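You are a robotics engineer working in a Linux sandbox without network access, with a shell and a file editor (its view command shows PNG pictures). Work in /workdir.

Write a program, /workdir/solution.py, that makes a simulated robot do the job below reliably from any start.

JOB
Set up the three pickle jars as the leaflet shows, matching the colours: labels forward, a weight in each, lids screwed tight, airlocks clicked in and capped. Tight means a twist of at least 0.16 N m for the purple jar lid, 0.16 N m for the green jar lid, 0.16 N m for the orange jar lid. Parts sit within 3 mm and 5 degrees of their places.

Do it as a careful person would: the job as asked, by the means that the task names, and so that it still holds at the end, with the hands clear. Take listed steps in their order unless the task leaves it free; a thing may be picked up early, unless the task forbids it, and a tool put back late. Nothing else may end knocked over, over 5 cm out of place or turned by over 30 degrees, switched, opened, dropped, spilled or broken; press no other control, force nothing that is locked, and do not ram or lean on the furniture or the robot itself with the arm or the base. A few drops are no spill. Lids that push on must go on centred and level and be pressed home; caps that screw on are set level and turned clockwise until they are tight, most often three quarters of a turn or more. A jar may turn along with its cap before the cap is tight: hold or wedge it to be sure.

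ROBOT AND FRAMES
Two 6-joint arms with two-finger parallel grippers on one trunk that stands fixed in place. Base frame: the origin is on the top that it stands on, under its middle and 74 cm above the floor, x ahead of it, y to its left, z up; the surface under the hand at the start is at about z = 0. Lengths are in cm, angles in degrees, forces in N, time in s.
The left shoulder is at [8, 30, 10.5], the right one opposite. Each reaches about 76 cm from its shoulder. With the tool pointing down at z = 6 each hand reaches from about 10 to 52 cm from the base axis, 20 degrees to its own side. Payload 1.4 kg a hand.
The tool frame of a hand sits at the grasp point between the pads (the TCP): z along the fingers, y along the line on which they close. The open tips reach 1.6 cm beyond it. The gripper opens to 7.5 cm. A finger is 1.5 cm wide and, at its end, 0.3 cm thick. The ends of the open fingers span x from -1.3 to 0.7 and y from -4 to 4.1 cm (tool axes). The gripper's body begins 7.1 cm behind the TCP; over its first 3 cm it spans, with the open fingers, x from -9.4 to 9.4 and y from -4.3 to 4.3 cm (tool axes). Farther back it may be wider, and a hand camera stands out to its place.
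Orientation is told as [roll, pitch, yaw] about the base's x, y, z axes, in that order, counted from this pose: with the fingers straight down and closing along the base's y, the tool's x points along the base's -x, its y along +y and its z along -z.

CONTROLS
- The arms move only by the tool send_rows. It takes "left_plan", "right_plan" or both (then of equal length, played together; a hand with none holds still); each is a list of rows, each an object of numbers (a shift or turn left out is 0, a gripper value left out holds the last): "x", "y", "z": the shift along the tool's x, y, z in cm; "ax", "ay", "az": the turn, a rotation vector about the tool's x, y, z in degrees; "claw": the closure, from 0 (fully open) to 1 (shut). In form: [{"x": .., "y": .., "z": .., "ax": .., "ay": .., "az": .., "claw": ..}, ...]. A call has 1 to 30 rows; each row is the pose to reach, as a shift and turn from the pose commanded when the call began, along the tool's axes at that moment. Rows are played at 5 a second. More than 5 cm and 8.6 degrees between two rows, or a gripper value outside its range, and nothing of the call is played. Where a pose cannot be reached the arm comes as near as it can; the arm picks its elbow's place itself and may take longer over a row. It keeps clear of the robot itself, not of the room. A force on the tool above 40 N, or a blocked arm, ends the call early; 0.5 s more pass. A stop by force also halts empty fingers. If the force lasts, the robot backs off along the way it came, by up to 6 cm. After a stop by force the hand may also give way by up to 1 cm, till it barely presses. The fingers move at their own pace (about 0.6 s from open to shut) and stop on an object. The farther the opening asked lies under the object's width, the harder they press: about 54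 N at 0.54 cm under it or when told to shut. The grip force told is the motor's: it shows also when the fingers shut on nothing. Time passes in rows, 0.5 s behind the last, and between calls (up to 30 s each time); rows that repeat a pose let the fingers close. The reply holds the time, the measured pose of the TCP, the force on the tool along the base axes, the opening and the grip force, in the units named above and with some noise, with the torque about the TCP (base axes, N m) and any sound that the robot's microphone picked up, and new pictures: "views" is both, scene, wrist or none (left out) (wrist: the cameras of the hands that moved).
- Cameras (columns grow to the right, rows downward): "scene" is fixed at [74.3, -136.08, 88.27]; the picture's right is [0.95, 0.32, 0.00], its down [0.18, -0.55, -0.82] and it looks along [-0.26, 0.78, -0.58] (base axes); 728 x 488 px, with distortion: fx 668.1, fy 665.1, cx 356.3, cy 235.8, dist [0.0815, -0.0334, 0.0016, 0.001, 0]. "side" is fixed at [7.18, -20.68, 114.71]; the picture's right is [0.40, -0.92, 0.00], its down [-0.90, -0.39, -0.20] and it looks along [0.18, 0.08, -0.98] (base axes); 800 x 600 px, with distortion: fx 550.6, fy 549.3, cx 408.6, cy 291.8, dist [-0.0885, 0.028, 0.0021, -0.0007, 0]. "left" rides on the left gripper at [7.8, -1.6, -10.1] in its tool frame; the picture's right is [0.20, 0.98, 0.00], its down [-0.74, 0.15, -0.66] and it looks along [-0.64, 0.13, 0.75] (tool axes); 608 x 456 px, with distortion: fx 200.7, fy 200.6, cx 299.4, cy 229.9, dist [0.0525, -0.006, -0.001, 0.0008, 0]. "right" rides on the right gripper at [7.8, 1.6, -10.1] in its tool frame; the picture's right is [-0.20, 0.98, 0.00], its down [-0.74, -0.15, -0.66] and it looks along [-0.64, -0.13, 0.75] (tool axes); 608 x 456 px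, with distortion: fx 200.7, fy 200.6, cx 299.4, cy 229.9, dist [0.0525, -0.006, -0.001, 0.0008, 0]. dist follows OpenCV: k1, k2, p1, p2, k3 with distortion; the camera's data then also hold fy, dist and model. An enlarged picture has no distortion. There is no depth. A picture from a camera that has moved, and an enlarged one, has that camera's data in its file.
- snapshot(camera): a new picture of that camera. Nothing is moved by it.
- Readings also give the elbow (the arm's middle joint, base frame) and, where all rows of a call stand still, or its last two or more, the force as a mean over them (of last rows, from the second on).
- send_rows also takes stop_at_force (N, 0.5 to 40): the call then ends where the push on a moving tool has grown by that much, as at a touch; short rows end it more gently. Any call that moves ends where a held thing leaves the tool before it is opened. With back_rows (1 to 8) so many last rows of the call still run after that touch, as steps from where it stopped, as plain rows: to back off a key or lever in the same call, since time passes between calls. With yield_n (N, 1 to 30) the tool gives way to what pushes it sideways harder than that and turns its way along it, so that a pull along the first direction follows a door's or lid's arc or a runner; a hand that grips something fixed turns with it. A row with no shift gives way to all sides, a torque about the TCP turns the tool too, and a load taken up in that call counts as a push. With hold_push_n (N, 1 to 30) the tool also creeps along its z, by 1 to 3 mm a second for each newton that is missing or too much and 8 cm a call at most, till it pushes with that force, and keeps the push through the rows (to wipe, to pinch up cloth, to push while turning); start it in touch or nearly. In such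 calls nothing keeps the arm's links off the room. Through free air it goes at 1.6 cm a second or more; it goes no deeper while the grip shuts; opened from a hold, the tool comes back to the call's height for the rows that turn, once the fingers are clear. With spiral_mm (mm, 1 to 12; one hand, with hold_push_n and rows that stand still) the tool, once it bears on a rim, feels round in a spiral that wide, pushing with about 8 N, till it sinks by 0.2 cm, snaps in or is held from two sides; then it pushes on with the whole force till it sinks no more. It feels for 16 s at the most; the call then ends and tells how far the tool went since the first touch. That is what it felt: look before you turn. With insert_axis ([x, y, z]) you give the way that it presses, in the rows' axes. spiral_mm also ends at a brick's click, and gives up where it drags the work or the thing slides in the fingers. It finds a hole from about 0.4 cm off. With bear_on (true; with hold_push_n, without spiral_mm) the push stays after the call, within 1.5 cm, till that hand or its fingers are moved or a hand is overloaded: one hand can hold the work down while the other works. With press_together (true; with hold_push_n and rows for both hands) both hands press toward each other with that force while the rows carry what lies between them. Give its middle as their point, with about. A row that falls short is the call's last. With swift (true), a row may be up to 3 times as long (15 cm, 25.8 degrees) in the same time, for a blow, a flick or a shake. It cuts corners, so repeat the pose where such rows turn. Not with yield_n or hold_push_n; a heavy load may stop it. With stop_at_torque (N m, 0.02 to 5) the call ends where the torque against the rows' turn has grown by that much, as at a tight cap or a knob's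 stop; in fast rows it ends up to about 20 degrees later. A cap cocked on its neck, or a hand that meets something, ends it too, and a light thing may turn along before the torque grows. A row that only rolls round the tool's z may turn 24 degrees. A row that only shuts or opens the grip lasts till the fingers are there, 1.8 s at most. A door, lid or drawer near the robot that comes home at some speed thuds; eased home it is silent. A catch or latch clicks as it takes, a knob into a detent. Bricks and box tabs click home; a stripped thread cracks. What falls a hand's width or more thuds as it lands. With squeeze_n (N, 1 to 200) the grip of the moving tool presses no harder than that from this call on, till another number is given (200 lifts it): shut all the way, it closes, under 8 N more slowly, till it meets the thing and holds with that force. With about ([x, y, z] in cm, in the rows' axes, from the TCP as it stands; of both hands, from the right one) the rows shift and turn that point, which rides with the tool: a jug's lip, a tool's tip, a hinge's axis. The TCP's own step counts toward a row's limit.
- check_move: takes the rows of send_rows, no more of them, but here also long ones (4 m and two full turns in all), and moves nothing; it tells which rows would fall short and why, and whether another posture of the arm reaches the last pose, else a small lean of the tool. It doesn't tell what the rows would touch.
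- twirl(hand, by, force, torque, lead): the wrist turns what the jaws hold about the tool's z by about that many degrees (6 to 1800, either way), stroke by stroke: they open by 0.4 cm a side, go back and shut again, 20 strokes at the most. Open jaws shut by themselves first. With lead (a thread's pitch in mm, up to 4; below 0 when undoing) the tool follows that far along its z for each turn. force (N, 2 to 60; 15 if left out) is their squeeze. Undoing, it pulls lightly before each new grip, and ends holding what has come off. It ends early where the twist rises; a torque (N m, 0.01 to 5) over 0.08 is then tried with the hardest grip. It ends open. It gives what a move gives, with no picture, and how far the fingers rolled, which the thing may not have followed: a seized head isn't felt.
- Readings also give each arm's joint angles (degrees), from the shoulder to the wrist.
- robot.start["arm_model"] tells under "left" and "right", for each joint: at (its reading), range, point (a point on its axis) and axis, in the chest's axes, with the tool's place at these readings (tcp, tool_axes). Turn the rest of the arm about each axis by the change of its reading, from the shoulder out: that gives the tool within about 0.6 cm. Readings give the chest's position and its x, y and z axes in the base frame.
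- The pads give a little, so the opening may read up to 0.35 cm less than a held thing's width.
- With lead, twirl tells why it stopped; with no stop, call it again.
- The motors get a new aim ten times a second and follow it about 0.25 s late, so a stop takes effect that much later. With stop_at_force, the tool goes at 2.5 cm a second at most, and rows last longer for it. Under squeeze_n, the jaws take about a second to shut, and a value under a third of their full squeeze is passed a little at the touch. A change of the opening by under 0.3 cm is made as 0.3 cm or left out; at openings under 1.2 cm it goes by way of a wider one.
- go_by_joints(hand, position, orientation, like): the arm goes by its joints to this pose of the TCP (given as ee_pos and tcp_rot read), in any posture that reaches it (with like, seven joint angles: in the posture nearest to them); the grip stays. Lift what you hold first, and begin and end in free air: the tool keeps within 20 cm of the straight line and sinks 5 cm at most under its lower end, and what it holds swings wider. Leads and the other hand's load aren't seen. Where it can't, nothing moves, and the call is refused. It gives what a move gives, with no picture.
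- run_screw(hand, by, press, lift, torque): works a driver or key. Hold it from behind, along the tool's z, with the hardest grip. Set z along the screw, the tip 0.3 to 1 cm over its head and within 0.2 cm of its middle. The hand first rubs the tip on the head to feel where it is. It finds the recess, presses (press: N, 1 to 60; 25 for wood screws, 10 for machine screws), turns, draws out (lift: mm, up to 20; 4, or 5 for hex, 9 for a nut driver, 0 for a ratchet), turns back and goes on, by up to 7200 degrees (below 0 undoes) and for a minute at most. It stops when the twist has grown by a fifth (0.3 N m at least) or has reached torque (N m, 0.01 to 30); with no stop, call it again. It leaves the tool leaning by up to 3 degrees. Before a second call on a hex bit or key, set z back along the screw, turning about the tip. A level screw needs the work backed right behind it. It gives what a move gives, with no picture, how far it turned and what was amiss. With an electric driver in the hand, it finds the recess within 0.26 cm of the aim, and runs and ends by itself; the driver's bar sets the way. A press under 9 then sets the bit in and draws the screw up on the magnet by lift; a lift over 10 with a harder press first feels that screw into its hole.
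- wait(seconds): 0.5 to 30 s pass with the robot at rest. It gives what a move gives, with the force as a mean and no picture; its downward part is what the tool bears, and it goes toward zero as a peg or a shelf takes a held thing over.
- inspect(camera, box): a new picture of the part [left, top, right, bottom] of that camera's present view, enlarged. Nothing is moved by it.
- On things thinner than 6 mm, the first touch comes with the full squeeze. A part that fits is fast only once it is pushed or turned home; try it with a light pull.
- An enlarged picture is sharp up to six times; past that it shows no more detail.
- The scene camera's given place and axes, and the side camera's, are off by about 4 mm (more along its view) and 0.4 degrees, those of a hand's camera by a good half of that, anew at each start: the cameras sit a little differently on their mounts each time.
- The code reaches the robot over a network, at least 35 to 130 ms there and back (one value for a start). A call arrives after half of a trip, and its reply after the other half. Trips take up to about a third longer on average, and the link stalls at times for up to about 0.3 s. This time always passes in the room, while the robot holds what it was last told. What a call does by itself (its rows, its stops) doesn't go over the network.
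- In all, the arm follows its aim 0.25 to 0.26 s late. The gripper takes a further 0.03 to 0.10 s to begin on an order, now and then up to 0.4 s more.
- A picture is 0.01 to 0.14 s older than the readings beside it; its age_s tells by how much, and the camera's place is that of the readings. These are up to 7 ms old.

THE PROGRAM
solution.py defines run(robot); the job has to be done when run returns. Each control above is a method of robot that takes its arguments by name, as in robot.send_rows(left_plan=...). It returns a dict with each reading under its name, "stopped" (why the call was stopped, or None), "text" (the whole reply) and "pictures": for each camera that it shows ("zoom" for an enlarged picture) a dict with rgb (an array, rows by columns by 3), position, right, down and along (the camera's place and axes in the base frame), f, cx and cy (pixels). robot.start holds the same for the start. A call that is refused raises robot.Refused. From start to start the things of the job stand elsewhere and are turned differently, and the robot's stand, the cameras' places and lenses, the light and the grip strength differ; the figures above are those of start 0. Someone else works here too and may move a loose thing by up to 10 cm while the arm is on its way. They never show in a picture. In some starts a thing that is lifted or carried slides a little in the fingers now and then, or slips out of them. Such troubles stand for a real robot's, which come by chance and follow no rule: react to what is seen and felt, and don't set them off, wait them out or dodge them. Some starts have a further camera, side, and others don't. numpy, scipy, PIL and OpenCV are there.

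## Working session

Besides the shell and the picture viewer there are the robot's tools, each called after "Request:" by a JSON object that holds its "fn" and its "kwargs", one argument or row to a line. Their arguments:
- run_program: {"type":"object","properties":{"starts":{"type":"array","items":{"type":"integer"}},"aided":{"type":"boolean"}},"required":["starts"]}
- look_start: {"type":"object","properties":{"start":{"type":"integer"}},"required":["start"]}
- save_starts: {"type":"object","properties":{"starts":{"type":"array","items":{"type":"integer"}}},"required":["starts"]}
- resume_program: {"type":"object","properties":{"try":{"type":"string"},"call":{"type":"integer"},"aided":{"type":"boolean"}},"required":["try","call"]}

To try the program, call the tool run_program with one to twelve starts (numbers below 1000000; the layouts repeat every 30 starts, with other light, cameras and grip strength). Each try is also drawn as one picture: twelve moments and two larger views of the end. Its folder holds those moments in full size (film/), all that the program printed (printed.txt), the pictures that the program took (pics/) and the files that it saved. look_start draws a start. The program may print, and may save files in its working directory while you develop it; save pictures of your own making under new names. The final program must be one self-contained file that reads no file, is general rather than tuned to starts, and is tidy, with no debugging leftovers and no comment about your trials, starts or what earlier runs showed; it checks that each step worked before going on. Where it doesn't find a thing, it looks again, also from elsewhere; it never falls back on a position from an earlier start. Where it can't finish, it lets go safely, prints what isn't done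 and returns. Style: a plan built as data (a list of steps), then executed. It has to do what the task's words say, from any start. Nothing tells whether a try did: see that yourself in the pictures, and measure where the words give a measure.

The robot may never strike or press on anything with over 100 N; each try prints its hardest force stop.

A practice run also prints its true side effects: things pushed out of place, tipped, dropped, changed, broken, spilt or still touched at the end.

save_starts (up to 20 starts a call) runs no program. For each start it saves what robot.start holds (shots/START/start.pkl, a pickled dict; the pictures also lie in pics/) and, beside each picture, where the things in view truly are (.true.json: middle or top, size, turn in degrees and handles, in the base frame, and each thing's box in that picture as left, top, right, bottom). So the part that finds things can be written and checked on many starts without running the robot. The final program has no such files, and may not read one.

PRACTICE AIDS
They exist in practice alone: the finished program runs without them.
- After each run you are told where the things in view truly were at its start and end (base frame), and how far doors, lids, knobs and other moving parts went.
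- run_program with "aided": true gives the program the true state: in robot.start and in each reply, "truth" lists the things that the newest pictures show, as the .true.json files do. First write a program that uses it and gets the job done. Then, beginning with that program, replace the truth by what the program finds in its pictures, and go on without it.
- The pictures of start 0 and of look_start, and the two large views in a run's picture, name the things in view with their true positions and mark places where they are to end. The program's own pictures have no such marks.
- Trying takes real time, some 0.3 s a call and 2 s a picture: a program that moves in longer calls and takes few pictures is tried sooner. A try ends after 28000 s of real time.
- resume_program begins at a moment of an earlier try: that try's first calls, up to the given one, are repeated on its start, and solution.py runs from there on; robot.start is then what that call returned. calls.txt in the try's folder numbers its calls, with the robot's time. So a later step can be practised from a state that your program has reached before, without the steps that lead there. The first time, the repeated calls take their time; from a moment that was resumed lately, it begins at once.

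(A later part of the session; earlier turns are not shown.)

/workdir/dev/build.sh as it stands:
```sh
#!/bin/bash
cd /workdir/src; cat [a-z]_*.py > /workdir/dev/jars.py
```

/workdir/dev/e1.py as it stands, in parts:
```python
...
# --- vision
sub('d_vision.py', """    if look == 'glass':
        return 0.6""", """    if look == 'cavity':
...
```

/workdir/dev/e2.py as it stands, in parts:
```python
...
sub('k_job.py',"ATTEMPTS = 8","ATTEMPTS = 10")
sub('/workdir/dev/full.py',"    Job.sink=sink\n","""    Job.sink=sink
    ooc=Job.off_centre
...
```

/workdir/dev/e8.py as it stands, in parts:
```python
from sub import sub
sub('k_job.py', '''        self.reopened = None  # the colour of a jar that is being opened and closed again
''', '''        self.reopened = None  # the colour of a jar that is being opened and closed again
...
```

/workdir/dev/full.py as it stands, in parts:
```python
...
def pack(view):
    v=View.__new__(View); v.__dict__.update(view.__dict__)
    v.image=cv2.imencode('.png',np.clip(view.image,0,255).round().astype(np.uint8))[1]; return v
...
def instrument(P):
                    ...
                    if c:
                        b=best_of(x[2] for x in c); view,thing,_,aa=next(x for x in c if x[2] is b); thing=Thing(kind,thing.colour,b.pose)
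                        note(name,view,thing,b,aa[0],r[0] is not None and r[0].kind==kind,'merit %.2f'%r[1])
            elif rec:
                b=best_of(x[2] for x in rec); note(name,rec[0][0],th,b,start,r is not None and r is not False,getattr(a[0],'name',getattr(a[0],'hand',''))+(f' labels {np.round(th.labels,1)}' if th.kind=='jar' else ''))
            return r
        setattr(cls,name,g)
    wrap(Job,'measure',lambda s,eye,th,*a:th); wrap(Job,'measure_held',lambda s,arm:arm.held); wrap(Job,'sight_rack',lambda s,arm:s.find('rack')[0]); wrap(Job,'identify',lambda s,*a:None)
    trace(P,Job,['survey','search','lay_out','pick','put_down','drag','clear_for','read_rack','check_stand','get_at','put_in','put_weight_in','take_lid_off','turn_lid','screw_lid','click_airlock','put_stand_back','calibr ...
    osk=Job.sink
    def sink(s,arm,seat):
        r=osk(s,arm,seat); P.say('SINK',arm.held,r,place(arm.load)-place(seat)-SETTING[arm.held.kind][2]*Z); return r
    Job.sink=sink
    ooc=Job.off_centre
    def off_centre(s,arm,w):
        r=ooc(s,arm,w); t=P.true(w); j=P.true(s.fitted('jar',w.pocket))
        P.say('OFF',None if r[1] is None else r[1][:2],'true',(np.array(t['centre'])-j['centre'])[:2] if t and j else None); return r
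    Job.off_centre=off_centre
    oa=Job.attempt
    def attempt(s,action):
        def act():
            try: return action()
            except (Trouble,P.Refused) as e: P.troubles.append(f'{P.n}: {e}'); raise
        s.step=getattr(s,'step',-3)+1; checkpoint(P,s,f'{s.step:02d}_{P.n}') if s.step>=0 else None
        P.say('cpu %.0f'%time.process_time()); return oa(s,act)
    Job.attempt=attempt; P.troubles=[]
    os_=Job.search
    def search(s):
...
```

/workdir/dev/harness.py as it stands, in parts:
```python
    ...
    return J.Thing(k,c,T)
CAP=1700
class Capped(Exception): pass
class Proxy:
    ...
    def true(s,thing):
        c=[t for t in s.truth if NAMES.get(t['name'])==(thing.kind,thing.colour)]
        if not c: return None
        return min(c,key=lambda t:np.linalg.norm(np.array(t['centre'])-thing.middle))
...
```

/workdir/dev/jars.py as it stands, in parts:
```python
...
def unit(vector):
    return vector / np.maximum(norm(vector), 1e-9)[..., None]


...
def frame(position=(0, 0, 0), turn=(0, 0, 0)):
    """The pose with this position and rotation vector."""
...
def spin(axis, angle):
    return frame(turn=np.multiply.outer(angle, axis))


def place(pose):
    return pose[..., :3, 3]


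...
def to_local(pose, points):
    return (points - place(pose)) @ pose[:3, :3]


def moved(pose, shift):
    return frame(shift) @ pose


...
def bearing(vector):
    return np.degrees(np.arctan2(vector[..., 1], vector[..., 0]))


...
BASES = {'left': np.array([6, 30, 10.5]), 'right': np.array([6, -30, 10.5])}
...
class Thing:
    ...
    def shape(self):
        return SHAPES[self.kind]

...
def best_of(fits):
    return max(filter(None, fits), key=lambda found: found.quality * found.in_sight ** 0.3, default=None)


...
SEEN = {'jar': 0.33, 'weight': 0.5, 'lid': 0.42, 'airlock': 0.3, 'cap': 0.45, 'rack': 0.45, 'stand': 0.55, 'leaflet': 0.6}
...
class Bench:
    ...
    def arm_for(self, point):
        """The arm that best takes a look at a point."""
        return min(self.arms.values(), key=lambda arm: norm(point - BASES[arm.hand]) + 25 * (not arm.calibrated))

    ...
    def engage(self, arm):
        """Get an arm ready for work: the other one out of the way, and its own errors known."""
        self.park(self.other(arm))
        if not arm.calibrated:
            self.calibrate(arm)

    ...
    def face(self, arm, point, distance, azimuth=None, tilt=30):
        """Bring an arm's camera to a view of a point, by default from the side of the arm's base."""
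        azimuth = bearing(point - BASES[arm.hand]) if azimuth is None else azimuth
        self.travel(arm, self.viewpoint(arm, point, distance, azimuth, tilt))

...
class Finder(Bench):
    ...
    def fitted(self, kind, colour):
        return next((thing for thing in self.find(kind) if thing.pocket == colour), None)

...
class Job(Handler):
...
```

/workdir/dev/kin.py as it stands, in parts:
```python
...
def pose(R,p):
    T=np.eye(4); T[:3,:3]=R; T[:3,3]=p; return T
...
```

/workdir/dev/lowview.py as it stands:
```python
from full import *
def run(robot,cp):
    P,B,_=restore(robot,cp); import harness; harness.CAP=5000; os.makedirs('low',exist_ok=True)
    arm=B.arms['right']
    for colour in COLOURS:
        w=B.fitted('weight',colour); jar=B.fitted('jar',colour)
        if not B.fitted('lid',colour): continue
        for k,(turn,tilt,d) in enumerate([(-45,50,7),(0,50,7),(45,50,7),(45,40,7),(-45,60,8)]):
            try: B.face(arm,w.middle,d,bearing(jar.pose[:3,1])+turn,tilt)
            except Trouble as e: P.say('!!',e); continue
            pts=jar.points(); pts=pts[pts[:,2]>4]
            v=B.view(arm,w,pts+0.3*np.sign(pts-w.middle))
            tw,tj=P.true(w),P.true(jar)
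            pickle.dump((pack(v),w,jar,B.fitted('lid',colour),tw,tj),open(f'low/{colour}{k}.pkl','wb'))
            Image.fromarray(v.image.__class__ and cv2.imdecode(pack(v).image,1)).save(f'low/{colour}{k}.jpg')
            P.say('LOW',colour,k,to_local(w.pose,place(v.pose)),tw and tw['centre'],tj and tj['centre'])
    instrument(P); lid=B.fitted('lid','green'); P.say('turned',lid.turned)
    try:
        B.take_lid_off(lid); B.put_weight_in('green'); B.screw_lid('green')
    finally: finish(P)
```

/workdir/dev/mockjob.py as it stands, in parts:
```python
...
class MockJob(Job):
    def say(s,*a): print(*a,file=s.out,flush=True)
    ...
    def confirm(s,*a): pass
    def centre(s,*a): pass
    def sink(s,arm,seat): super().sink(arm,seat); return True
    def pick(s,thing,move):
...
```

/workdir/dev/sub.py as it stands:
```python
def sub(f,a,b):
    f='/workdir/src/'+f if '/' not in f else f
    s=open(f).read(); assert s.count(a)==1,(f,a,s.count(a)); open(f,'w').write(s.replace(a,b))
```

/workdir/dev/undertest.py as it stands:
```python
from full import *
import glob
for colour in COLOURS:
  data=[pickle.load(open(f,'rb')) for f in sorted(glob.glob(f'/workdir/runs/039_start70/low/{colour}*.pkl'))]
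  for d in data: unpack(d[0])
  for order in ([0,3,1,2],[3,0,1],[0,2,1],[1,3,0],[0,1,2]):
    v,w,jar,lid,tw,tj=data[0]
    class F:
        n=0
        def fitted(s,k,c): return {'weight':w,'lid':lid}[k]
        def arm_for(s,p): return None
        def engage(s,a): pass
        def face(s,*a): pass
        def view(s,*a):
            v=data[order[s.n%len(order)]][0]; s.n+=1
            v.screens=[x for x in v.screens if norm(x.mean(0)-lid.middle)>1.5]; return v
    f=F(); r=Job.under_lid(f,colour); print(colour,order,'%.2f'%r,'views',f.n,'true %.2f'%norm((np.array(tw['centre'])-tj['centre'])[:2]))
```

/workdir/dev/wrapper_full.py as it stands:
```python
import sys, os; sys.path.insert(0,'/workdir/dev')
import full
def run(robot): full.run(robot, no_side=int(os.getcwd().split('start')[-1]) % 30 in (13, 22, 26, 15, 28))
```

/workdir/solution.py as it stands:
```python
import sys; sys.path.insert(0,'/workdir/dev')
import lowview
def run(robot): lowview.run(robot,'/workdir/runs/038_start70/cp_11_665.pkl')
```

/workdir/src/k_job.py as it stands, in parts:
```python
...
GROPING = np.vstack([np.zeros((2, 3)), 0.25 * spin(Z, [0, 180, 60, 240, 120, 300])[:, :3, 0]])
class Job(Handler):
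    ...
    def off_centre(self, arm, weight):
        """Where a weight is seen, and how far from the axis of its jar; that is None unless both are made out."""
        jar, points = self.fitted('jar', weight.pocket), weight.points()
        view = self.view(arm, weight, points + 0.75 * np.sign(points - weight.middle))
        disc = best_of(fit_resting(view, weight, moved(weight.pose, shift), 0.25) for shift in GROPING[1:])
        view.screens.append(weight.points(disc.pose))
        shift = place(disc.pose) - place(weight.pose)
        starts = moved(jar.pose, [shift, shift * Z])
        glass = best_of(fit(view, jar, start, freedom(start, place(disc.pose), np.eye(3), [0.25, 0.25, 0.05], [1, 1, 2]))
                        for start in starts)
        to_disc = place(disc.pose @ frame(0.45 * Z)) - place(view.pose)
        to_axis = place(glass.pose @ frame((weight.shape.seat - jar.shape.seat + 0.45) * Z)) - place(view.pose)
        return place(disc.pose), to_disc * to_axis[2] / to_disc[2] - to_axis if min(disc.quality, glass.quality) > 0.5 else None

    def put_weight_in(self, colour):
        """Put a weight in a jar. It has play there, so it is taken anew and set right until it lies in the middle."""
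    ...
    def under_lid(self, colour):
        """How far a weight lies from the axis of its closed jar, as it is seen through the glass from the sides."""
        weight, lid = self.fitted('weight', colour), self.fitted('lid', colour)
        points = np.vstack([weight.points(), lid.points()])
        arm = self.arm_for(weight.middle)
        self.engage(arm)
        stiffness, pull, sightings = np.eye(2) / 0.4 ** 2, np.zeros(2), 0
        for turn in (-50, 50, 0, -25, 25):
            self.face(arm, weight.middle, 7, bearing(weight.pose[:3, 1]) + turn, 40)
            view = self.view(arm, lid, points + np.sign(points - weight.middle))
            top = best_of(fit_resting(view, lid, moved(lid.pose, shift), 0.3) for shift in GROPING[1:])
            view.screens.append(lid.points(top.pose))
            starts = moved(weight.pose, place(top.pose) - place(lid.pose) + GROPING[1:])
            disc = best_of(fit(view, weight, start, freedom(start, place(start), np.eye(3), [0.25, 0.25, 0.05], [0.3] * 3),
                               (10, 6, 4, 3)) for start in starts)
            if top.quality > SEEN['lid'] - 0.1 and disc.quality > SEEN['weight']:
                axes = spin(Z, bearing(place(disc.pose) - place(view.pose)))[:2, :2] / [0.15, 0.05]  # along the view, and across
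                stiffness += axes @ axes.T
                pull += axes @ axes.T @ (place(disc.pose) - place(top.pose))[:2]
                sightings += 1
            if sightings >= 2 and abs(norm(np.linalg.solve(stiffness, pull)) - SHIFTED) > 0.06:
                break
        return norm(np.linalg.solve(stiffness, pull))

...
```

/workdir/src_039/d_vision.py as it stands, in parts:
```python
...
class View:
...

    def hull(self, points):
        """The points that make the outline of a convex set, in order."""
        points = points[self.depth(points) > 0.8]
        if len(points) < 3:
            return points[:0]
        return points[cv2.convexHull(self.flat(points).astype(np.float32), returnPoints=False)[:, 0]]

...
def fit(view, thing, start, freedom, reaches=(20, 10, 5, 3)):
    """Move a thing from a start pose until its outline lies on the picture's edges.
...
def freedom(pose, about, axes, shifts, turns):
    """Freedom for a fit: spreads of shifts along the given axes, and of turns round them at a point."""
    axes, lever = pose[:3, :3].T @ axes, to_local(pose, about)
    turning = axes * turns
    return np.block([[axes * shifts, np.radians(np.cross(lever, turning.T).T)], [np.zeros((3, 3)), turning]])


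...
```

```bash
cd /workdir/dev; OMP_NUM_THREADS=1 python lowtest.py /workdir/runs/039_start70; grep LOW /workdir/runs/039_start70/log.txt
```

```text
green0.pkl q lid 0.35 jar 0.81 disc 0.60 vis 0.36 true [0.25 0.14] by lid [ 0.35  0.09 -0.06] by jar [0.11 0.13 0.02]
green1.pkl q lid 0.34 jar 0.87 disc 0.60 vis 0.36 true [0.28 0.06] by lid [ 0.33  0.02 -0.03] by jar [0.01 0.04 0.08]
green2.pkl q lid 0.37 jar 0.84 disc 0.76 vis 0.36 true [ 0.27 -0.08] by lid [ 0.29 -0.12 -0.03] by jar [ 0.12 -0.15  0.  ]
green3.pkl q lid 0.55 jar 0.73 disc 0.93 vis 0.29 true [ 0.24 -0.15] by lid [ 0.33 -0.2  -0.04] by jar [ 0.12 -0.23  0.02]
green4.pkl q lid 0.40 jar 0.81 disc 0.62 vis 0.36 true [0.25 0.13] by lid [ 0.32  0.09 -0.03] by jar [0.12 0.12 0.02]
orange0.pkl q lid 0.21 jar 0.76 disc 0.61 vis 0.34 true [0. 0.] by lid [ 0.13 -0.05 -0.01] by jar [-0.04  0.03  0.09]
orange1.pkl q lid 0.28 jar 0.93 disc 0.54 vis 0.38 true [0. 0.] by lid [-0.04  0.02 -0.03] by jar [-0.13  0.07 -0.03]
orange2.pkl q lid 0.35 jar 0.89 disc 0.61 vis 0.37 true [0. 0.] by lid [-0.03  0.04  0.01] by jar [-0.22  0.04  0.05]
orange3.pkl q lid 0.43 jar 0.87 disc 0.92 vis 0.32 true [0. 0.] by lid [0.05 0.04 0.  ] by jar [-0.12  0.03  0.04]
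orange4.pkl q lid 0.66 jar 0.81 disc 0.69 vis 0.59 true [0. 0.] by lid [-0.42 -0.07  0.02] by jar [-0.12  0.08 -0.11]
purple0.pkl q lid 0.26 jar 0.76 disc 0.74 vis 0.38 true [0.01 0.1 ] by lid [ 0.05  0.11 -0.03] by jar [-0.25  0.12  0.06]
purple1.pkl q lid 0.31 jar 0.83 disc 0.67 vis 0.37 true [0.07 0.07] by lid [ 0.17  0.06 -0.08] by jar [ 0.01  0.08 -0.04]
purple2.pkl q lid 0.30 jar 0.84 disc 0.63 vis 0.37 true [0.09 0.05] by lid [ 0.1   0.04 -0.02] by jar [-0.16  0.04  0.06]
purple3.pkl q lid 0.54 jar 0.75 disc 0.93 vis 0.31 true [0.1  0.02] by lid [ 0.24 -0.01 -0.07] by jar [ 0.01 -0.01  0.03]
purple4.pkl q lid 0.85 jar 0.67 disc 0.67 vis 0.71 true [0.01 0.1 ] by lid [-0.35  0.21  0.03] by jar [-0.21  0.11 -0.01]
[667] LOW purple 0 [-12.12 -13.23   6.04] [33.3, -9.1, 8.4] [33.3, -9.2, 5.5]
[669] LOW purple 1 [  0.63 -17.8    5.91] [33.3, -9.1, 8.4] [33.3, -9.2, 5.5]
[671] LOW purple 2 [  5.2  -16.96   5.71] [33.3, -9.1, 8.4] [33.3, -9.2, 5.5]
[673] LOW purple 3 [  8.79 -14.28   9.08] [33.3, -9.1, 8.4] [33.3, -9.2, 5.5]
[675] LOW purple 4 [-12.86 -14.28   3.19] [33.3, -9.1, 8.4] [33.3, -9.2, 5.5]
[677] LOW green 0 [ -8.58 -15.69   6.04] [40.6, -16.1, 8.4] [40.4, -16.3, 5.5]
[679] LOW green 1 [ -3.98 -17.26   5.75] [40.6, -16.1, 8.4] [40.4, -16.3, 5.5]
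[681] LOW green 2 [  5.12 -17.06   5.93] [40.6, -16.1, 8.4] [40.4, -16.3, 5.5]
[683] LOW green 3 [  8.62 -14.15   8.94] [40.6, -16.1, 8.4] [40.4, -16.3, 5.5]
[685] LOW green 4 [ -8.71 -16.54   6.49] [40.6, -16.1, 8.4] [40.4, -16.3, 5.5]
[687] LOW orange 0 [-12.96 -15.29   7.75] [47.4, -23.3, 8.4] [47.4, -23.3, 5.5]
[689] LOW orange 1 [ -3.35 -17.23   5.87] [47.4, -23.3, 8.4] [47.4, -23.3, 5.5]
[691] LOW orange 2 [  5.97 -16.87   6.08] [47.4, -23.3, 8.4] [47.4, -23.3, 5.5]
[693] LOW orange 3 [  5.35 -15.74   8.72] [47.4, -23.3, 8.4] [47.4, -23.3, 5.5]
[695] LOW orange 4 [ -8.43 -17.59   3.49] [47.4, -23.3, 8.4] [47.4, -23.3, 5.5]
```

```bash
cd /workdir; cat > dev/e9.py <<'EOF'
from sub import sub
sub('d_vision.py', '''    def hull(self, points):
''', '''    def offset(self, seen, due):
        """The level shift from a point to the line of sight of another."""
        to_seen, to_due = seen - place(self.pose), due - place(self.pose)
        return to_seen * to_due[2] / to_seen[2] - to_due

    def hull(self, points):
''')
sub('k_job.py', '''        to_disc = place(disc.pose @ frame(0.45 * Z)) - place(view.pose)
        to_axis = place(glass.pose @ frame((weight.shape.seat - jar.shape.seat + 0.45) * Z)) - place(view.pose)
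        return place(disc.pose), to_disc * to_axis[2] / to_disc[2] - to_axis if min(disc.quality, glass.quality) > 0.5 else None
''', '''        axis = place(glass.pose @ frame((weight.shape.seat - jar.shape.seat + 0.45) * Z))
        sure = min(disc.quality, glass.quality) > 0.5
        return place(disc.pose), view.offset(place(disc.pose @ frame(0.45 * Z)), axis) if sure else None
''')
sub('k_job.py', '''            starts = moved(weight.pose, place(top.pose) - place(lid.pose) + GROPING[1:])
            disc = best_of(fit(view, weight, start, freedom(start, place(start), np.eye(3), [0.25, 0.25, 0.05], [0.3] * 3),
                               (10, 6, 4, 3)) for start in starts)
            if top.quality > SEEN['lid'] - 0.1 and disc.quality > SEEN['weight']:
                axes = spin(Z, bearing(place(disc.pose) - place(view.pose)))[:2, :2] / [0.15, 0.05]  # along the view, and across
                stiffness += axes @ axes.T
                pull += axes @ axes.T @ (place(disc.pose) - place(top.pose))[:2]
                sightings += 1
''', '''            due = moved(weight.pose, place(top.pose) - place(lid.pose))
            disc = best_of(fit(view, weight, start, freedom(start, place(start), np.eye(3), [0.25, 0.25, 0.05], [0.3] * 3),
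                               (10, 6, 4, 3)) for start in moved(due, GROPING[1:]))
            if top.quality > 0.25 and disc.quality > SEEN['weight']:
                ray = unit(place(due) - place(view.pose))
                sureness = spin(Z, bearing(ray))[:2, :2] * [ray[2] ** 2 / 0.025, 1 / 0.05]  # along the view, and across it
                stiffness += sureness @ sureness.T
                pull += sureness @ sureness.T @ view.offset(place(disc.pose), place(due))[:2]
                sightings += 1
''')
EOF
cd dev; python e9.py; ./build.sh; OMP_NUM_THREADS=1 python undertest.py
```

```text
purple [0, 3, 1, 2] 0.10 views 2 true 0.10
purple [3, 0, 1] 0.10 views 2 true 0.10
purple [0, 2, 1] 0.10 views 2 true 0.10
purple [1, 3, 0] 0.08 views 2 true 0.10
purple [0, 1, 2] 0.09 views 2 true 0.10
green [0, 3, 1, 2] 0.24 views 5 true 0.28
green [3, 0, 1] 0.25 views 5 true 0.28
green [0, 2, 1] 0.22 views 5 true 0.28
green [1, 3, 0] 0.25 views 5 true 0.28
green [0, 1, 2] 0.17 views 2 true 0.28
orange [0, 3, 1, 2] 0.08 views 3 true 0.00
orange [3, 0, 1] 0.08 views 3 true 0.00
orange [0, 2, 1] 0.10 views 3 true 0.00
orange [1, 3, 0] 0.08 views 2 true 0.00
orange [0, 1, 2] 0.10 views 3 true 0.00
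```

```bash
cd /workdir/dev; python - <<'EOF'
from sub import sub
sub('/workdir/dev/full.py', '''    oa=Job.attempt
''', '''    oul=Job.under_lid
    def under_lid(s,colour):
        views=[]; ov=s.view
        def view(*a):
            v=ov(*a); views.append((pack(v),list(v.screens))); return v
        s.view=view
        try: r=oul(s,colour)
        finally: del s.view
        w=s.fitted('weight',colour); jar=s.fitted('jar',colour); t=P.true(w); j=P.true(jar); os.makedirs('low',exist_ok=True)
        pickle.dump((views,w,jar,s.fitted('lid',colour),t,j),open(f'low/{P.n}_{colour}.pkl','wb'))
        P.say('UNDER',colour,'%.2f'%r,'views',len(views),'true',(np.array(t['centre'])-j['centre'])[:2] if t and j else None); return r
    Job.under_lid=under_lid
    oa=Job.attempt
''')
sub('/workdir/dev/full.py', "'take_lid_off','turn_lid'", "'check_weight','take_lid_off','turn_lid'")
sub('/workdir/dev/harness.py', "CAP=1700", "CAP=2400")
sub('/workdir/dev/mockjob.py', "    def centre(s,*a): pass\n", """    def off_centre(s,arm,w): return place(w.pose),None
    def find_cocked(s,*a): return None
    def under_lid(s,colour):
        w=s.fitted('weight',colour); arm=s.arm_for(w.middle); s.engage(arm); out=[]
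        for turn in (-50,50):
            s.face(arm,w.middle,7,bearing(w.pose[:3,1])+turn,40); out.append(to_local(w.pose,place(arm.camera)).round(0))
        s.say('   under',arm.hand,*out); s.checked=getattr(s,'checked',0)+1
        return 0.3*(s.checked==2)
""")
EOF
cd /workdir; cp dev/wrapper_full.py solution.py; cd dev; (OMP_NUM_THREADS=1 timeout 560 python mockjob.py 0 1 4 8 13 19 24 27 28 11 > /tmp/mock_all.txt 2>&1; cat /tmp/mock_all.txt; grep -h under /tmp/mock{0,1,4,8,13,19,24,27,28,11}.txt)
```

```text
1 ok missing 0 calls 459 rows 3398 cpu 31 picks 24 drags 2 clears 1 worst 9.6 stroke 125 left True []
0 ok missing 0 calls 459 rows 3409 cpu 46 picks 23 drags 6 clears 1 worst 15.9 stroke 125 left False []
4 ok missing 0 calls 448 rows 3418 cpu 29 picks 22 drags 3 clears 0 worst 12.3 stroke 125 left True []
8 ok missing 0 calls 414 rows 3140 cpu 25 picks 21 drags 0 clears 0 worst 13.7 stroke 125 left True []
13 ok missing 0 calls 460 rows 3815 cpu 34 picks 23 drags 1 clears 0 worst 9.4 stroke 125 left True []
19 ok missing 0 calls 417 rows 3101 cpu 34 picks 22 drags 0 clears 0 worst 14.2 stroke 125 left False []
24 ok missing 0 calls 402 rows 2861 cpu 32 picks 21 drags 1 clears 0 worst 14.0 stroke 125 left False []
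27 ok missing 0 calls 414 rows 3163 cpu 31 picks 22 drags 0 clears 0 worst 9.5 stroke 125 left False []
11 ok missing 0 calls 473 rows 3831 cpu 18 picks 23 drags 2 clears 0 worst 22.8 stroke 105 left True []
28 ok missing 0 calls 466 rows 3483 cpu 27 picks 24 drags 3 clears 1 worst 9.5 stroke 125 left True []
   under right [-13. -11.   9.] [  3. -17.   9.]
   under right [-14. -10.   9.] [  6. -16.   9.]
   under right [-14. -10.   9.] [  6. -16.   9.]
   under right [-14. -10.   9.] [ 10. -14.   9.]
   under right [-14.  -9.   9.] [  5. -16.   9.]
   under right [-15.  -9.   9.] [  9. -15.   9.]
   under right [-15.  -9.   9.] [  9. -15.   9.]
   under right [-14.  -9.   9.] [ 12. -12.   9.]
   under right [-15.  -8.   9.] [  4. -16.   9.]
   under right [-15.  -8.   9.] [  8. -15.   9.]
   under right [-15.  -8.   9.] [  8. -15.   9.]
   under right [-15.  -9.   9.] [ 12. -12.   9.]
   under right [ -6. -16.   9.] [ 11. -13.   9.]
   under right [-10. -14.   9.] [ 14. -10.   9.]
   under right [-10. -14.   9.] [ 14. -10.   9.]
   under right [-14. -10.   9.] [ 13. -11.   9.]
   under right [-14.  -9.   9.] [  9. -14.   9.]
   under right [-14.  -9.   9.] [ 13. -11.   9.]
   under right [-14.  -9.   9.] [ 13. -11.   9.]
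   under right [-14.  -9.   9.] [ 12. -12.   9.]
   under right [-15.  -9.   9.] [  9. -15.   9.]
   under right [-14.  -9.   9.] [ 13. -11.   9.]
   under right [-14.  -9.   9.] [ 13. -11.   9.]
   under right [-14.  -9.   9.] [ 12. -12.   9.]
   under right [-15.  -8.   9.] [  4. -17.   9.]
   under right [-13. -11.   9.] [  7. -15.   9.]
   under right [-13. -11.   9.] [  7. -15.   9.]
   under right [-13. -11.   9.] [ 11. -13.   9.]
   under right [-10. -14.   9.] [ 14. -10.   9.]
   under right [-15.  -8.   9.] [ 11. -13.   9.]
   under right [-15.  -8.   9.] [ 11. -13.   9.]
   under right [-14. -10.   9.] [ 13. -11.   9.]
   under right [-14. -10.   9.] [  6. -16.   9.]
   under right [-14.  -9.   9.] [  9. -14.   9.]
   under right [-14.  -9.   9.] [  9. -14.   9.]
   under right [-14.  -9.   9.] [ 12. -12.   9.]
   under right [ 6. 17.  6.] [16. -6.  9.]
   under right [15. -8.  9.] [15. -8.  9.]
   under right [15. -8.  9.] [15. -8.  9.]
   under right [-3. 17.  9.] [16. -6.  9.]
```

```bash
cd /workdir/dev; python - <<'EOF'
from sub import sub
sub('k_job.py', "self.face(arm, weight.middle, 7, bearing(weight.pose[:3, 1]) + turn, 40)", "self.face(arm, weight.middle, 7, bearing(weight.middle - BASES[arm.hand]) + turn, 40)")
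sub('/workdir/dev/mockjob.py', "bearing(w.pose[:3,1])+turn,40)", "bearing(w.middle-BASES[arm.hand])+turn,40)")
EOF
./build.sh; (OMP_NUM_THREADS=1 timeout 560 python mockjob.py  > /tmp/mock_all.txt 2>&1; cat /tmp/mock_all.txt; for i in $(seq 0 29); do echo $i $(grep -h under /tmp/mock$i.txt | sed 's/under//; s/\.//g; s/right/R/; s/left/L/' | sed -n '1p;2p;4p'); done)
```

```text
1 ok missing 0 calls 457 rows 3374 cpu 31 picks 24 drags 2 clears 1 worst 9.6 stroke 125 left True []
0 ok missing 0 calls 459 rows 3429 cpu 46 picks 23 drags 6 clears 1 worst 15.9 stroke 125 left False []
2 ok missing 0 calls 436 rows 3199 cpu 46 picks 22 drags 4 clears 1 worst 12.8 stroke 125 left False []
3 ok missing 0 calls 443 rows 3234 cpu 46 picks 24 drags 2 clears 0 worst 12.4 stroke 125 left False []
4 ok missing 0 calls 446 rows 3395 cpu 29 picks 22 drags 3 clears 0 worst 12.3 stroke 125 left True []
5 ok missing 0 calls 455 rows 3317 cpu 35 picks 24 drags 2 clears 0 worst 13.4 stroke 125 left True []
7 ok missing 0 calls 369 rows 2747 cpu 14 picks 18 drags 0 clears 0 worst 7.3 stroke 125 left False []
6 ok missing 0 calls 468 rows 3585 cpu 50 picks 25 drags 3 clears 1 worst 12.1 stroke 125 left False []
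8 ok missing 0 calls 412 rows 3141 cpu 24 picks 21 drags 0 clears 0 worst 13.7 stroke 125 left True []
10 ok missing 0 calls 400 rows 2934 cpu 24 picks 21 drags 0 clears 0 worst 9.4 stroke 125 left False []
9 ok missing 0 calls 478 rows 3604 cpu 36 picks 25 drags 5 clears 1 worst 14.2 stroke 125 left False []
11 ok missing 0 calls 472 rows 3883 cpu 20 picks 23 drags 2 clears 0 worst 22.8 stroke 105 left True []
12 ok missing 0 calls 435 rows 3173 cpu 28 picks 23 drags 2 clears 1 worst 7.4 stroke 125 left False []
13 ok missing 0 calls 458 rows 3799 cpu 35 picks 23 drags 1 clears 0 worst 9.4 stroke 125 left True []
14 ok missing 0 calls 406 rows 3164 cpu 38 picks 20 drags 0 clears 0 worst 14.6 stroke 125 left True []
15 ok missing 0 calls 464 rows 3424 cpu 40 picks 24 drags 4 clears 1 worst 8.9 stroke 125 left True []
16 ok missing 0 calls 425 rows 3147 cpu 39 picks 22 drags 3 clears 0 worst 12.0 stroke 125 left False []
17 ok missing 0 calls 420 rows 3091 cpu 27 picks 21 drags 2 clears 0 worst 14.4 stroke 125 left True []
18 ok missing 0 calls 408 rows 3008 cpu 27 picks 22 drags 0 clears 0 worst 13.6 stroke 125 left False []
19 ok missing 0 calls 415 rows 3082 cpu 33 picks 22 drags 0 clears 0 worst 14.2 stroke 125 left False []
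20 ok missing 0 calls 462 rows 3454 cpu 41 picks 24 drags 3 clears 1 worst 11.2 stroke 125 left True []
21 ok missing 0 calls 416 rows 3150 cpu 40 picks 22 drags 1 clears 0 worst 8.9 stroke 125 left False []
22 ok missing 0 calls 429 rows 3138 cpu 34 picks 23 drags 0 clears 0 worst 13.6 stroke 125 left True []
23 ok missing 0 calls 418 rows 3069 cpu 41 picks 22 drags 2 clears 0 worst 11.6 stroke 125 left False []
24 ok missing 0 calls 402 rows 2855 cpu 32 picks 21 drags 1 clears 0 worst 14.0 stroke 125 left False []
26 ok missing 0 calls 385 rows 2931 cpu 19 picks 19 drags 0 clears 0 worst 9.1 stroke 125 left True []
25 ok missing 0 calls 442 rows 3262 cpu 41 picks 23 drags 3 clears 0 worst 11.7 stroke 125 left False []
27 ok missing 0 calls 412 rows 3151 cpu 33 picks 22 drags 0 clears 0 worst 9.5 stroke 125 left False []
28 ok missing 0 calls 463 rows 3452 cpu 28 picks 24 drags 3 clears 1 worst 9.5 stroke 125 left True []
29 ok missing 0 calls 398 rows 2900 cpu 24 picks 21 drags 0 clears 0 worst 9.1 stroke 125 left False []
0 R [-16 6 9] [ -2 -17 9] R [-16 -6 9] [ 1 -17 9] R [-16 -6 9] [ 6 -16 9]
1 R [-16 -5 9] [ 1 -17 9] R [-15 -9 9] [ 5 -16 9] R [-14 -9 9] [ 9 -14 9]
2 R [-16 6 9] [ -2 -17 9] R [-16 -6 9] [ 2 -17 9] R [-16 -6 9] [ 6 -16 9]
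3 R [-16 6 9] [ -2 -17 9] R [-16 -6 9] [ 2 -17 9] R [-16 -6 9] [ 6 -16 9]
4 R [-15 -8 9] [ -0 -17 9] R [-15 -8 9] [ 4 -17 9] R [-15 -9 9] [ 9 -15 9]
5 R [-15 -8 9] [ -1 -17 9] R [-16 -7 9] [ 3 -17 9] R [-16 -7 9] [ 7 -16 9]
6 R [-16 -6 9] [ 1 -17 9] R [-15 -9 9] [ 5 -16 9] R [-14 -9 9] [ 9 -14 9]
7 R [ -6 -16 9] [16 -6 9] R [-11 -13 9] [16 -7 9] R [-15 -8 9] [ 8 -15 9]
8 R [ -2 -17 9] [16 -6 9] R [ -6 -16 9] [16 -6 9] R [-11 -13 9] [ 13 -11 9]
9 R [-16 6 9] [ -2 -17 9] R [-16 -6 9] [ 2 -17 9] R [-16 -7 9] [ 7 -16 9]
10 R [-16 -6 9] [ 1 -17 9] R [-14 -9 9] [ 5 -16 9] R [-14 -9 9] [ 9 -14 9]
11 R [16 -6 9] [ 6 17 6] R [15 -8 9] [ 4 16 9] R [17 -2 9] [ 2 17 9]
12 R [-18 5 11] [ -0 -17 9] R [-15 -8 9] [ 4 -17 9] R [-15 -8 9] [ 8 -15 9]
13 R [-14 -9 9] [ 5 -16 9] R [-11 -13 9] [15 -8 9] R [-14 -9 9] [ 9 -14 9]
14 R [ -2 -17 9] [16 -6 9] R [ -6 -16 9] [16 -6 9] R [-11 -13 9] [ 13 -11 9]
15 R [-16 -5 9] [ 1 -17 9] R [-15 -9 9] [ 5 -16 9] R [-14 -9 9] [ 9 -14 9]
16 R [-16 6 9] [ -2 -17 9] R [-16 -6 9] [ 1 -17 9] R [-16 -6 9] [ 6 -16 9]
17 R [-16 -5 9] [ 1 -17 9] R [-15 -9 9] [ 5 -16 9] R [-15 -9 9] [ 9 -15 9]
18 R [-16 6 9] [ -1 -17 9] R [-16 -7 9] [ 2 -17 9] R [-15 -7 9] [ 7 -15 9]
19 R [-15 -9 9] [ 5 -16 9] R [-11 -13 9] [15 -8 9] R [-14 -9 9] [ 9 -14 9]
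20 R [-16 -6 9] [ 1 -17 9] R [-14 -9 9] [ 5 -16 9] R [-14 -9 9] [ 9 -14 9]
21 R [-16 6 9] [ -2 -17 9] R [-16 -6 9] [ 2 -17 9] R [-16 -6 9] [ 6 -16 9]
22 R [-16 -6 9] [ 1 -17 9] R [-15 -9 9] [ 5 -16 9] R [-14 -9 9] [ 9 -14 9]
23 R [-16 -6 9] [ 1 -17 9] R [-14 -9 9] [ 5 -16 9] R [-14 -9 9] [ 9 -14 9]
24 R [-15 -8 9] [ -0 -17 9] R [-15 -7 9] [ 3 -17 9] R [-15 -7 9] [ 7 -15 9]
25 R [-16 -6 9] [ 1 -17 9] R [-14 -9 9] [ 5 -16 9] R [-14 -9 9] [ 9 -14 9]
26 R [ -6 -16 9] [16 -6 9] R [-15 -8 9] [ 8 -15 9] R [-11 -13 9] [15 -7 9]
27 R [ -6 -16 9] [16 -6 9] R [-15 -8 9] [ 8 -15 9] R [-11 -13 9] [15 -7 9]
28 R [-16 -6 9] [ 1 -17 9] R [-14 -9 9] [ 5 -16 9] R [-14 -9 9] [ 9 -14 9]
29 R [-18 5 11] [ -0 -17 9] R [-15 -8 9] [ 4 -17 9] R [-15 -8 9] [ 9 -15 9]
```

```bash
cd /workdir; cat solution.py; cd dev; ./build.sh; python -c "import full; print('ok')"; grep -n "BASES\[arm.hand\]) + turn, 40" jars.py; ls /workdir/runs | tail -3; df -h /workdir | tail -1
```

```text
import sys, os; sys.path.insert(0,'/workdir/dev')
import full
def run(robot): full.run(robot, no_side=int(os.getcwd().split('start')[-1]) % 30 in (13, 22, 26, 15, 28))
ok
2386:            self.face(arm, weight.middle, 7, bearing(weight.middle - BASES[arm.hand]) + turn, 40)
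038_start83
038_start86
039_start70
/dev/vda        252G   24G   58G  29% /
```

Request:
{"fn": "run_program", "kwargs": {
  "starts": [66,83,87,88,68,71],
  "aided": true
}}

```text
start 66: the program ran to its end; ended at 1709 s after 1056 calls; force stops 0; side effects: none; picture: runs/040_start66/film.png
truly, at the start (base frame, cm): jar of cabbage middle [30.0, -30.3, 4.7], turned 152.0 degrees; pickle weight middle [53.8, -9.2, 1.2], turned 142.0 degrees; airlock cap middle [40.8, -31.6, 0.8], turned 66.0 degrees; jar of beans middle [4.0, -9.4, 4.7], turned -150.0 degrees; pickle weight middle [38.8, -47.4, 1.2], turned 82.0 degrees; airlock cap middle [48.8, -45.7, 0.8], turned -129.0 degrees; jar of carrots middle [37.6, 22.9, 4.7], turned -30.0 degrees; pickle weight middle [80.3, -37.9, 1.2], turned 125.0 degrees; airlock cap middle [55.4, -20.7, 0.8], turned -87.0 degrees; purple jar lid middle [39.3, 0.1, 1.2], turned 151.0 degrees; purple airlock middle [60.6, -58.2, 1.5], turned -122.0 degrees; green jar lid middle [18.6, 20.9, 1.2], turned -70.0 degrees; green airlock middle [59.3, -43.0, 1.5], turned -32.0 degrees; orange jar lid middle [29.4, 4.3, 1.2], turned -2.0 degrees; orange airlock middle [62.9, -16.8, 1.5], turned 151.0 degrees; airlock stand middle [65.8, -33.9, 0.9], turned -45.0 degrees
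truly, at the end (base frame, cm): jar of cabbage middle [33.2, -9.2, 5.5], turned -43.0 degrees; pickle weight middle [33.2, -9.2, 8.4], turned 179.0 degrees; airlock cap middle [40.3, -16.3, 16.5], turned 102.0 degrees; jar of beans middle [40.3, -16.3, 5.5], turned -44.0 degrees; pickle weight middle [47.4, -23.4, 8.4], turned 117.0 degrees; airlock cap middle [47.4, -23.2, 16.5], turned -104.0 degrees; jar of carrots middle [47.3, -23.3, 5.5], turned -45.0 degrees; pickle weight middle [40.3, -16.3, 8.4], turned 150.0 degrees; airlock cap middle [33.2, -9.2, 16.5], turned -117.0 degrees; purple jar lid middle [33.2, -9.2, 10.0], turned 157.0 degrees; purple airlock middle [33.2, -9.2, 13.7], turned -143.0 degrees; green jar lid middle [40.3, -16.3, 10.0], turned -104.0 degrees; green airlock middle [40.3, -16.3, 13.7], turned -146.0 degrees; orange jar lid middle [47.3, -23.3, 10.0], turned -46.0 degrees; orange airlock middle [47.3, -23.3, 13.7], turned 129.0 degrees; airlock stand middle [66.0, -33.7, 0.9], turned -44.0 degrees
The three jars are set up.
calls | 1056 | t | 1707.9 | cpu 243 | MB | 486 | 1011: the cap sits too askew in the fingers

start 83: the program ran to its end; ended at 1605 s after 961 calls; force stops 0; side effects: none; picture: runs/040_start83/film.png
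truly, at the start (base frame, cm): jar of cabbage middle [21.0, -16.1, 4.7], turned -154.0 degrees; pickle weight middle [77.8, -23.3, 1.2], turned -175.0 degrees; airlock cap middle [37.7, -55.5, 0.8], turned 102.0 degrees; jar of beans middle [12.7, -10.7, 4.7], turned 69.0 degrees; pickle weight middle [35.3, -28.8, 1.2], turned 75.0 degrees; airlock cap middle [54.7, -33.1, 0.8], turned 90.0 degrees; jar of carrots middle [42.3, -2.2, 4.7], turned 49.0 degrees; pickle weight middle [54.0, -41.9, 1.2], turned -154.0 degrees; airlock cap middle [43.1, -51.0, 0.8], turned 107.0 degrees; purple jar lid middle [15.9, 3.5, 1.2], turned 42.0 degrees; purple airlock middle [55.6, -20.6, 1.5], turned -77.0 degrees; green jar lid middle [14.9, 22.2, 1.2], turned 24.0 degrees; green airlock middle [42.3, -38.2, 1.5], turned 98.0 degrees; orange jar lid middle [20.5, 12.2, 1.2], turned -49.0 degrees; orange airlock middle [59.4, -57.1, 1.5], turned -108.0 degrees; leaflet middle [64.3, 11.3, 13.3], turned -43.0 degrees
truly, at the end (base frame, cm): jar of cabbage middle [33.2, -9.2, 5.5], turned -45.0 degrees; pickle weight middle [47.2, -23.3, 8.4], turned -161.0 degrees; airlock cap middle [47.3, -23.4, 16.5], turned 148.0 degrees; jar of beans middle [40.3, -16.3, 5.5], turned -45.0 degrees; airlock cap middle [33.2, -9.1, 16.5], turned 124.0 degrees; jar of carrots middle [47.3, -23.3, 5.5], turned -45.0 degrees; pickle weight middle [40.3, -16.3, 8.4], turned -119.0 degrees; airlock cap middle [40.3, -16.3, 16.5], turned 163.0 degrees; purple jar lid middle [33.2, -9.2, 10.0], turned 7.0 degrees; purple airlock middle [33.2, -9.2, 13.7], turned -150.0 degrees; green jar lid middle [40.3, -16.3, 10.0], turned -81.0 degrees; green airlock middle [40.3, -16.3, 13.7],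 turned -131.0 degrees; orange jar lid middle [47.3, -23.3, 10.0], turned -103.0 degrees; orange airlock middle [47.3, -23.3, 13.7], turned 168.0 degrees; airlock stand middle [65.8, -33.9, 0.9], turned -45.0 degrees
The three jars are set up.
calls | 961 | t | 1604.0 | cpu 253 | MB | 486

start 87: the program ran to its end; ended at 1528 s after 1014 calls; force stops 0; side effects: none; picture: runs/040_start87/film.png
truly, at the start (base frame, cm): jar of cabbage middle [12.5, -16.4, 4.7], turned 93.0 degrees; pickle weight middle [52.6, -29.6, 1.2], turned 51.0 degrees; airlock cap middle [24.4, -51.3, 0.8], turned -128.0 degrees; jar of beans middle [23.8, 0.2, 4.7], turned -26.0 degrees; pickle weight middle [9.0, -63.2, 1.2], turned 157.0 degrees; airlock cap middle [19.3, -41.2, 0.8], turned -163.0 degrees; jar of carrots middle [10.0, -3.1, 4.7], turned -123.0 degrees; pickle weight middle [51.1, -46.5, 1.2], turned 66.0 degrees; purple jar lid middle [45.4, 1.6, 1.2], turned 2.0 degrees; purple airlock middle [31.9, -50.6, 1.5], turned 105.0 degrees; green jar lid middle [58.5, 2.3, 1.2], turned -20.0 degrees; green airlock middle [44.3, -54.9, 1.5], turned -91.0 degrees; orange jar lid middle [48.1, -14.5, 1.2], turned 0.0 degrees; orange airlock middle [50.0, -38.8, 1.5], turned 171.0 degrees; airlock stand middle [37.5, -55.5, 0.9], turned -90.0 degrees
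truly, at the end (base frame, cm): jar of cabbage middle [32.0, -15.0, 5.5], turned -90.0 degrees; pickle weight middle [31.9, -25.1, 8.4], turned -9.0 degrees; airlock cap middle [31.9, -35.0, 16.5], turned -87.0 degrees; jar of beans middle [31.9, -25.1, 5.5], turned -90.0 degrees; pickle weight middle [32.0, -35.0, 8.4], turned -131.0 degrees; airlock cap middle [31.9, -25.0, 16.5], turned -172.0 degrees; jar of carrots middle [32.0, -35.0, 5.5], turned -89.0 degrees; pickle weight middle [32.1, -15.0, 8.4], turned 116.0 degrees; airlock cap middle [32.0, -15.0, 16.5], turned -58.0 degrees; purple jar lid middle [32.0, -15.0, 10.0], turned -6.0 degrees; purple airlock middle [32.0, -15.0, 13.7], turned 171.0 degrees; green jar lid middle [31.9, -25.1, 10.0], turned -40.0 degrees; green airlock middle [31.9, -25.1, 13.7], turned 137.0 degrees; orange jar lid middle [32.0, -35.0, 10.0], turned -52.0 degrees; orange airlock middle [32.0, -35.0, 13.7], turned -103.0 degrees; airlock stand middle [37.5, -55.5, 0.9], turned -90.0 degrees
The three jars are set up.
calls | 1014 | t | 1527.6 | cpu 253 | MB | 475 | 259: the weight is no longer where it was | 338: the purple airlock is no longer where it was | 783: the orange airlock sits too askew in the fingers

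start 88: the program ran to its end; ended at 2260 s after 1399 calls; force stops 0; side effects: none; picture: runs/040_start88/film.png
truly, at the start (base frame, cm): jar of cabbage middle [31.8, 6.5, 4.7], turned 114.0 degrees; pickle weight middle [38.0, -27.9, 1.2], turned 157.0 degrees; airlock cap middle [55.1, -50.6, 0.8], turned 107.0 degrees; jar of beans middle [37.9, 1.0, 4.7], turned -142.0 degrees; pickle weight middle [45.3, -41.4, 1.2], turned 35.0 degrees; airlock cap middle [52.6, -18.1, 0.8], turned 69.0 degrees; jar of carrots middle [16.5, -17.5, 4.7], turned -177.0 degrees; pickle weight middle [34.8, -39.2, 1.2], turned 34.0 degrees; airlock cap middle [56.7, -12.5, 0.8], turned -33.0 degrees; purple jar lid middle [27.0, 23.7, 1.2], turned 9.0 degrees; purple airlock middle [63.5, -19.0, 1.5], turned 179.0 degrees; green jar lid middle [16.7, -3.2, 1.2], turned -91.0 degrees; green airlock middle [78.2, -43.9, 1.5], turned -29.0 degrees; orange jar lid middle [28.0, -23.6, 1.2], turned -111.0 degrees; orange airlock middle [45.7, -10.2, 1.5], turned -18.0 degrees; airlock stand middle [65.8, -33.9, 0.9], turned -45.0 degrees
truly, at the end (base frame, cm): jar of cabbage middle [33.2, -9.2, 5.5], turned -45.0 degrees; airlock cap middle [47.3, -23.3, 16.5], turned 132.0 degrees; jar of beans middle [40.2, -16.3, 5.5], turned -44.0 degrees; pickle weight middle [40.3, -16.2, 8.4], turned 81.0 degrees; airlock cap middle [33.3, -9.3, 16.5], turned 24.0 degrees; jar of carrots middle [47.3, -23.3, 5.5], turned -44.0 degrees; pickle weight middle [47.4, -23.4, 8.4], turned 69.0 degrees; airlock cap middle [40.2, -16.3, 16.5], turned -8.0 degrees; purple jar lid middle [33.2, -9.2, 10.0], turned -46.0 degrees; purple airlock middle [33.2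, -9.2, 13.7], turned 153.0 degrees; green jar lid middle [40.2, -16.3, 10.0], turned -134.0 degrees; green airlock middle [40.2, -16.3, 13.7], turned -40.0 degrees; orange jar lid middle [47.3, -23.3, 10.0], turned -115.0 degrees; orange airlock middle [47.3, -23.3, 13.7], turned 176.0 degrees; leaflet middle [58.1, 14.6, 13.3], turned -35.0 degrees
The three jars are set up.
calls | 1399 | t | 2260.4 | cpu 506 | MB | 486 | 475: the cap is no longer where it was | 502: BAD stand 4.5

start 68: the program ran to its end; ended at 2768 s after 1615 calls; force stops 0; side effects: none; picture: runs/040_start68/film.png
truly, at the start (base frame, cm): jar of cabbage middle [56.9, 22.2, 4.7], turned 83.0 degrees; pickle weight middle [27.1, -51.6, 1.2], turned -3.0 degrees; airlock cap middle [44.0, -33.2, 0.8], turned 145.0 degrees; jar of beans middle [42.3, -15.8, 4.7], turned -152.0 degrees; pickle weight middle [18.7, -50.6, 1.2], turned 44.0 degrees; airlock cap middle [14.4, -28.5, 0.8], turned -170.0 degrees; jar of carrots middle [19.2, -10.5, 4.7], turned 98.0 degrees; pickle weight middle [22.3, -41.6, 1.2], turned -126.0 degrees; airlock cap middle [26.4, -62.7, 0.8], turned -124.0 degrees; purple jar lid middle [20.4, 21.5, 1.2], turned -166.0 degrees; purple airlock middle [16.2, -42.8, 1.5], turned 27.0 degrees; green jar lid middle [53.3, 9.7, 1.2], turned -84.0 degrees; green airlock middle [21.4, -29.6, 1.5], turned 76.0 degrees; orange jar lid middle [20.4, 4.5, 1.2], turned -136.0 degrees; orange airlock middle [28.4, -32.2, 1.5], turned 162.0 degrees; airlock stand middle [37.5, -45.5, 0.9], turned -90.0 degrees
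truly, at the end (base frame, cm): jar of cabbage middle [32.0, -5.0, 5.5], turned -90.0 degrees; pickle weight middle [31.9, -15.1, 8.4], turned 76.0 degrees; airlock cap middle [31.9, -15.0, 16.5], turned 175.0 degrees; jar of beans middle [32.0, -15.0, 5.5], turned -90.0 degrees; airlock cap middle [31.9, -25.0, 16.5], turned -127.0 degrees; jar of carrots middle [32.0, -25.0, 5.5], turned -89.0 degrees; pickle weight middle [32.0, -25.0, 8.4], turned -117.0 degrees; airlock cap middle [32.0, -5.1, 16.5], turned -15.0 degrees; purple jar lid middle [32.0, -5.0, 10.0], turned -133.0 degrees; purple airlock middle [32.0, -5.0, 13.7], turned -98.0 degrees; green jar lid middle [32.0, -15.0, 10.0], turned -124.0 degrees; green airlock middle [32.0, -15.0, 13.7], turned 176.0 degrees; orange jar lid middle [32.0, -25.0, 10.0], turned -176.0 degrees; orange airlock middle [32.0, -25.0, 13.7], turned -150.0 degrees; airlock stand middle [37.5, -45.5, 0.9], turned -90.0 degrees; leaflet middle [62.7, -26.8, 13.3], turned -76.0 degrees
The three jars are set up.
calls | 1615 | t | 2767.5 | cpu 670 | MB | 479 | 644: the purple lid is no longer where it was | 658: BAD purple lid 14.1

start 71: the program ran to its end; ended at 977 s after 445 calls; force stops 0; side effects: none; picture: runs/040_start71/film.png
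truly, at the start (base frame, cm): jar of cabbage middle [55.1, 6.1, 4.7], turned -69.0 degrees; pickle weight middle [1.2, 9.9, 1.2], turned 118.0 degrees; airlock cap middle [42.5, -16.1, 0.8], turned -87.0 degrees; jar of beans middle [35.9, 17.0, 4.7], turned 142.0 degrees; pickle weight middle [16.8, -14.8, 1.2], turned 14.0 degrees; airlock cap middle [34.2, 8.7, 0.8], turned 44.0 degrees; jar of carrots middle [55.1, 19.1, 4.7], turned 82.0 degrees; pickle weight middle [5.0, -13.9, 1.2], turned -179.0 degrees; airlock cap middle [15.1, 26.5, 0.8], turned -118.0 degrees; purple jar lid middle [51.6, -14.8, 1.2], turned 153.0 degrees; purple airlock middle [16.6, 11.1, 1.5], turned 127.0 degrees; green jar lid middle [70.5, -5.4, 1.2], turned 63.0 degrees; green airlock middle [29.6, -16.7, 1.5], turned 116.0 degrees; orange jar lid middle [72.6, 6.9, 1.2], turned -36.0 degrees; orange airlock middle [25.5, 16.8, 1.5], turned 62.0 degrees; leaflet middle [53.3, -37.3, 13.3], turned 174.0 degrees
truly, at the end (base frame, cm): jar of cabbage middle [55.1, 6.1, 4.7], turned -69.0 degrees; pickle weight middle [1.2, 9.9, 1.2], turned 118.0 degrees; airlock cap middle [42.5, -16.1, 0.8], turned -87.0 degrees; jar of beans middle [35.9, 17.0, 4.7], turned 142.0 degrees; pickle weight middle [16.8, -14.8, 1.2], turned 14.0 degrees; airlock cap middle [34.2, 8.7, 0.8], turned 44.0 degrees; jar of carrots middle [55.1, 19.1, 4.7], turned 82.0 degrees; pickle weight middle [5.0, -13.9, 1.2], turned -179.0 degrees; airlock cap middle [15.1, 26.5, 0.8], turned -118.0 degrees; purple jar lid middle [51.6, -14.8, 1.2], turned 153.0 degrees; purple airlock middle [16.6, 11.1, 1.5], turned 127.0 degrees; green jar lid middle [70.5, -5.4, 1.2], turned 63.0 degrees; green airlock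 middle [29.6, -16.7, 1.5], turned 116.0 degrees; orange jar lid middle [72.6, 6.9, 1.2], turned -36.0 degrees; orange airlock middle [25.5, 16.8, 1.5], turned 62.0 degrees; leaflet middle [53.3, -37.3, 13.3], turned 174.0 degrees
Stopped, because the rack's labels cannot be made out. Not done:
- read the rack's labels
The job is not finished.
calls | 445 | t | 976.8 | cpu 71 | MB | 493 | 117: the rack's labels cannot be made out | 152: the rack's labels cannot be made out | 188: the rack's labels cannot be made out | 225: the rack's labels cannot be made out | 260: the rack's labels cannot be made out | 295: the rack's labels cannot be made out | 332: the rack's labels cannot be made out | 367: the rack's labels cannot be made out | 405: the rack's labels cannot be made out | 440: the rack's labels cannot be made out
```

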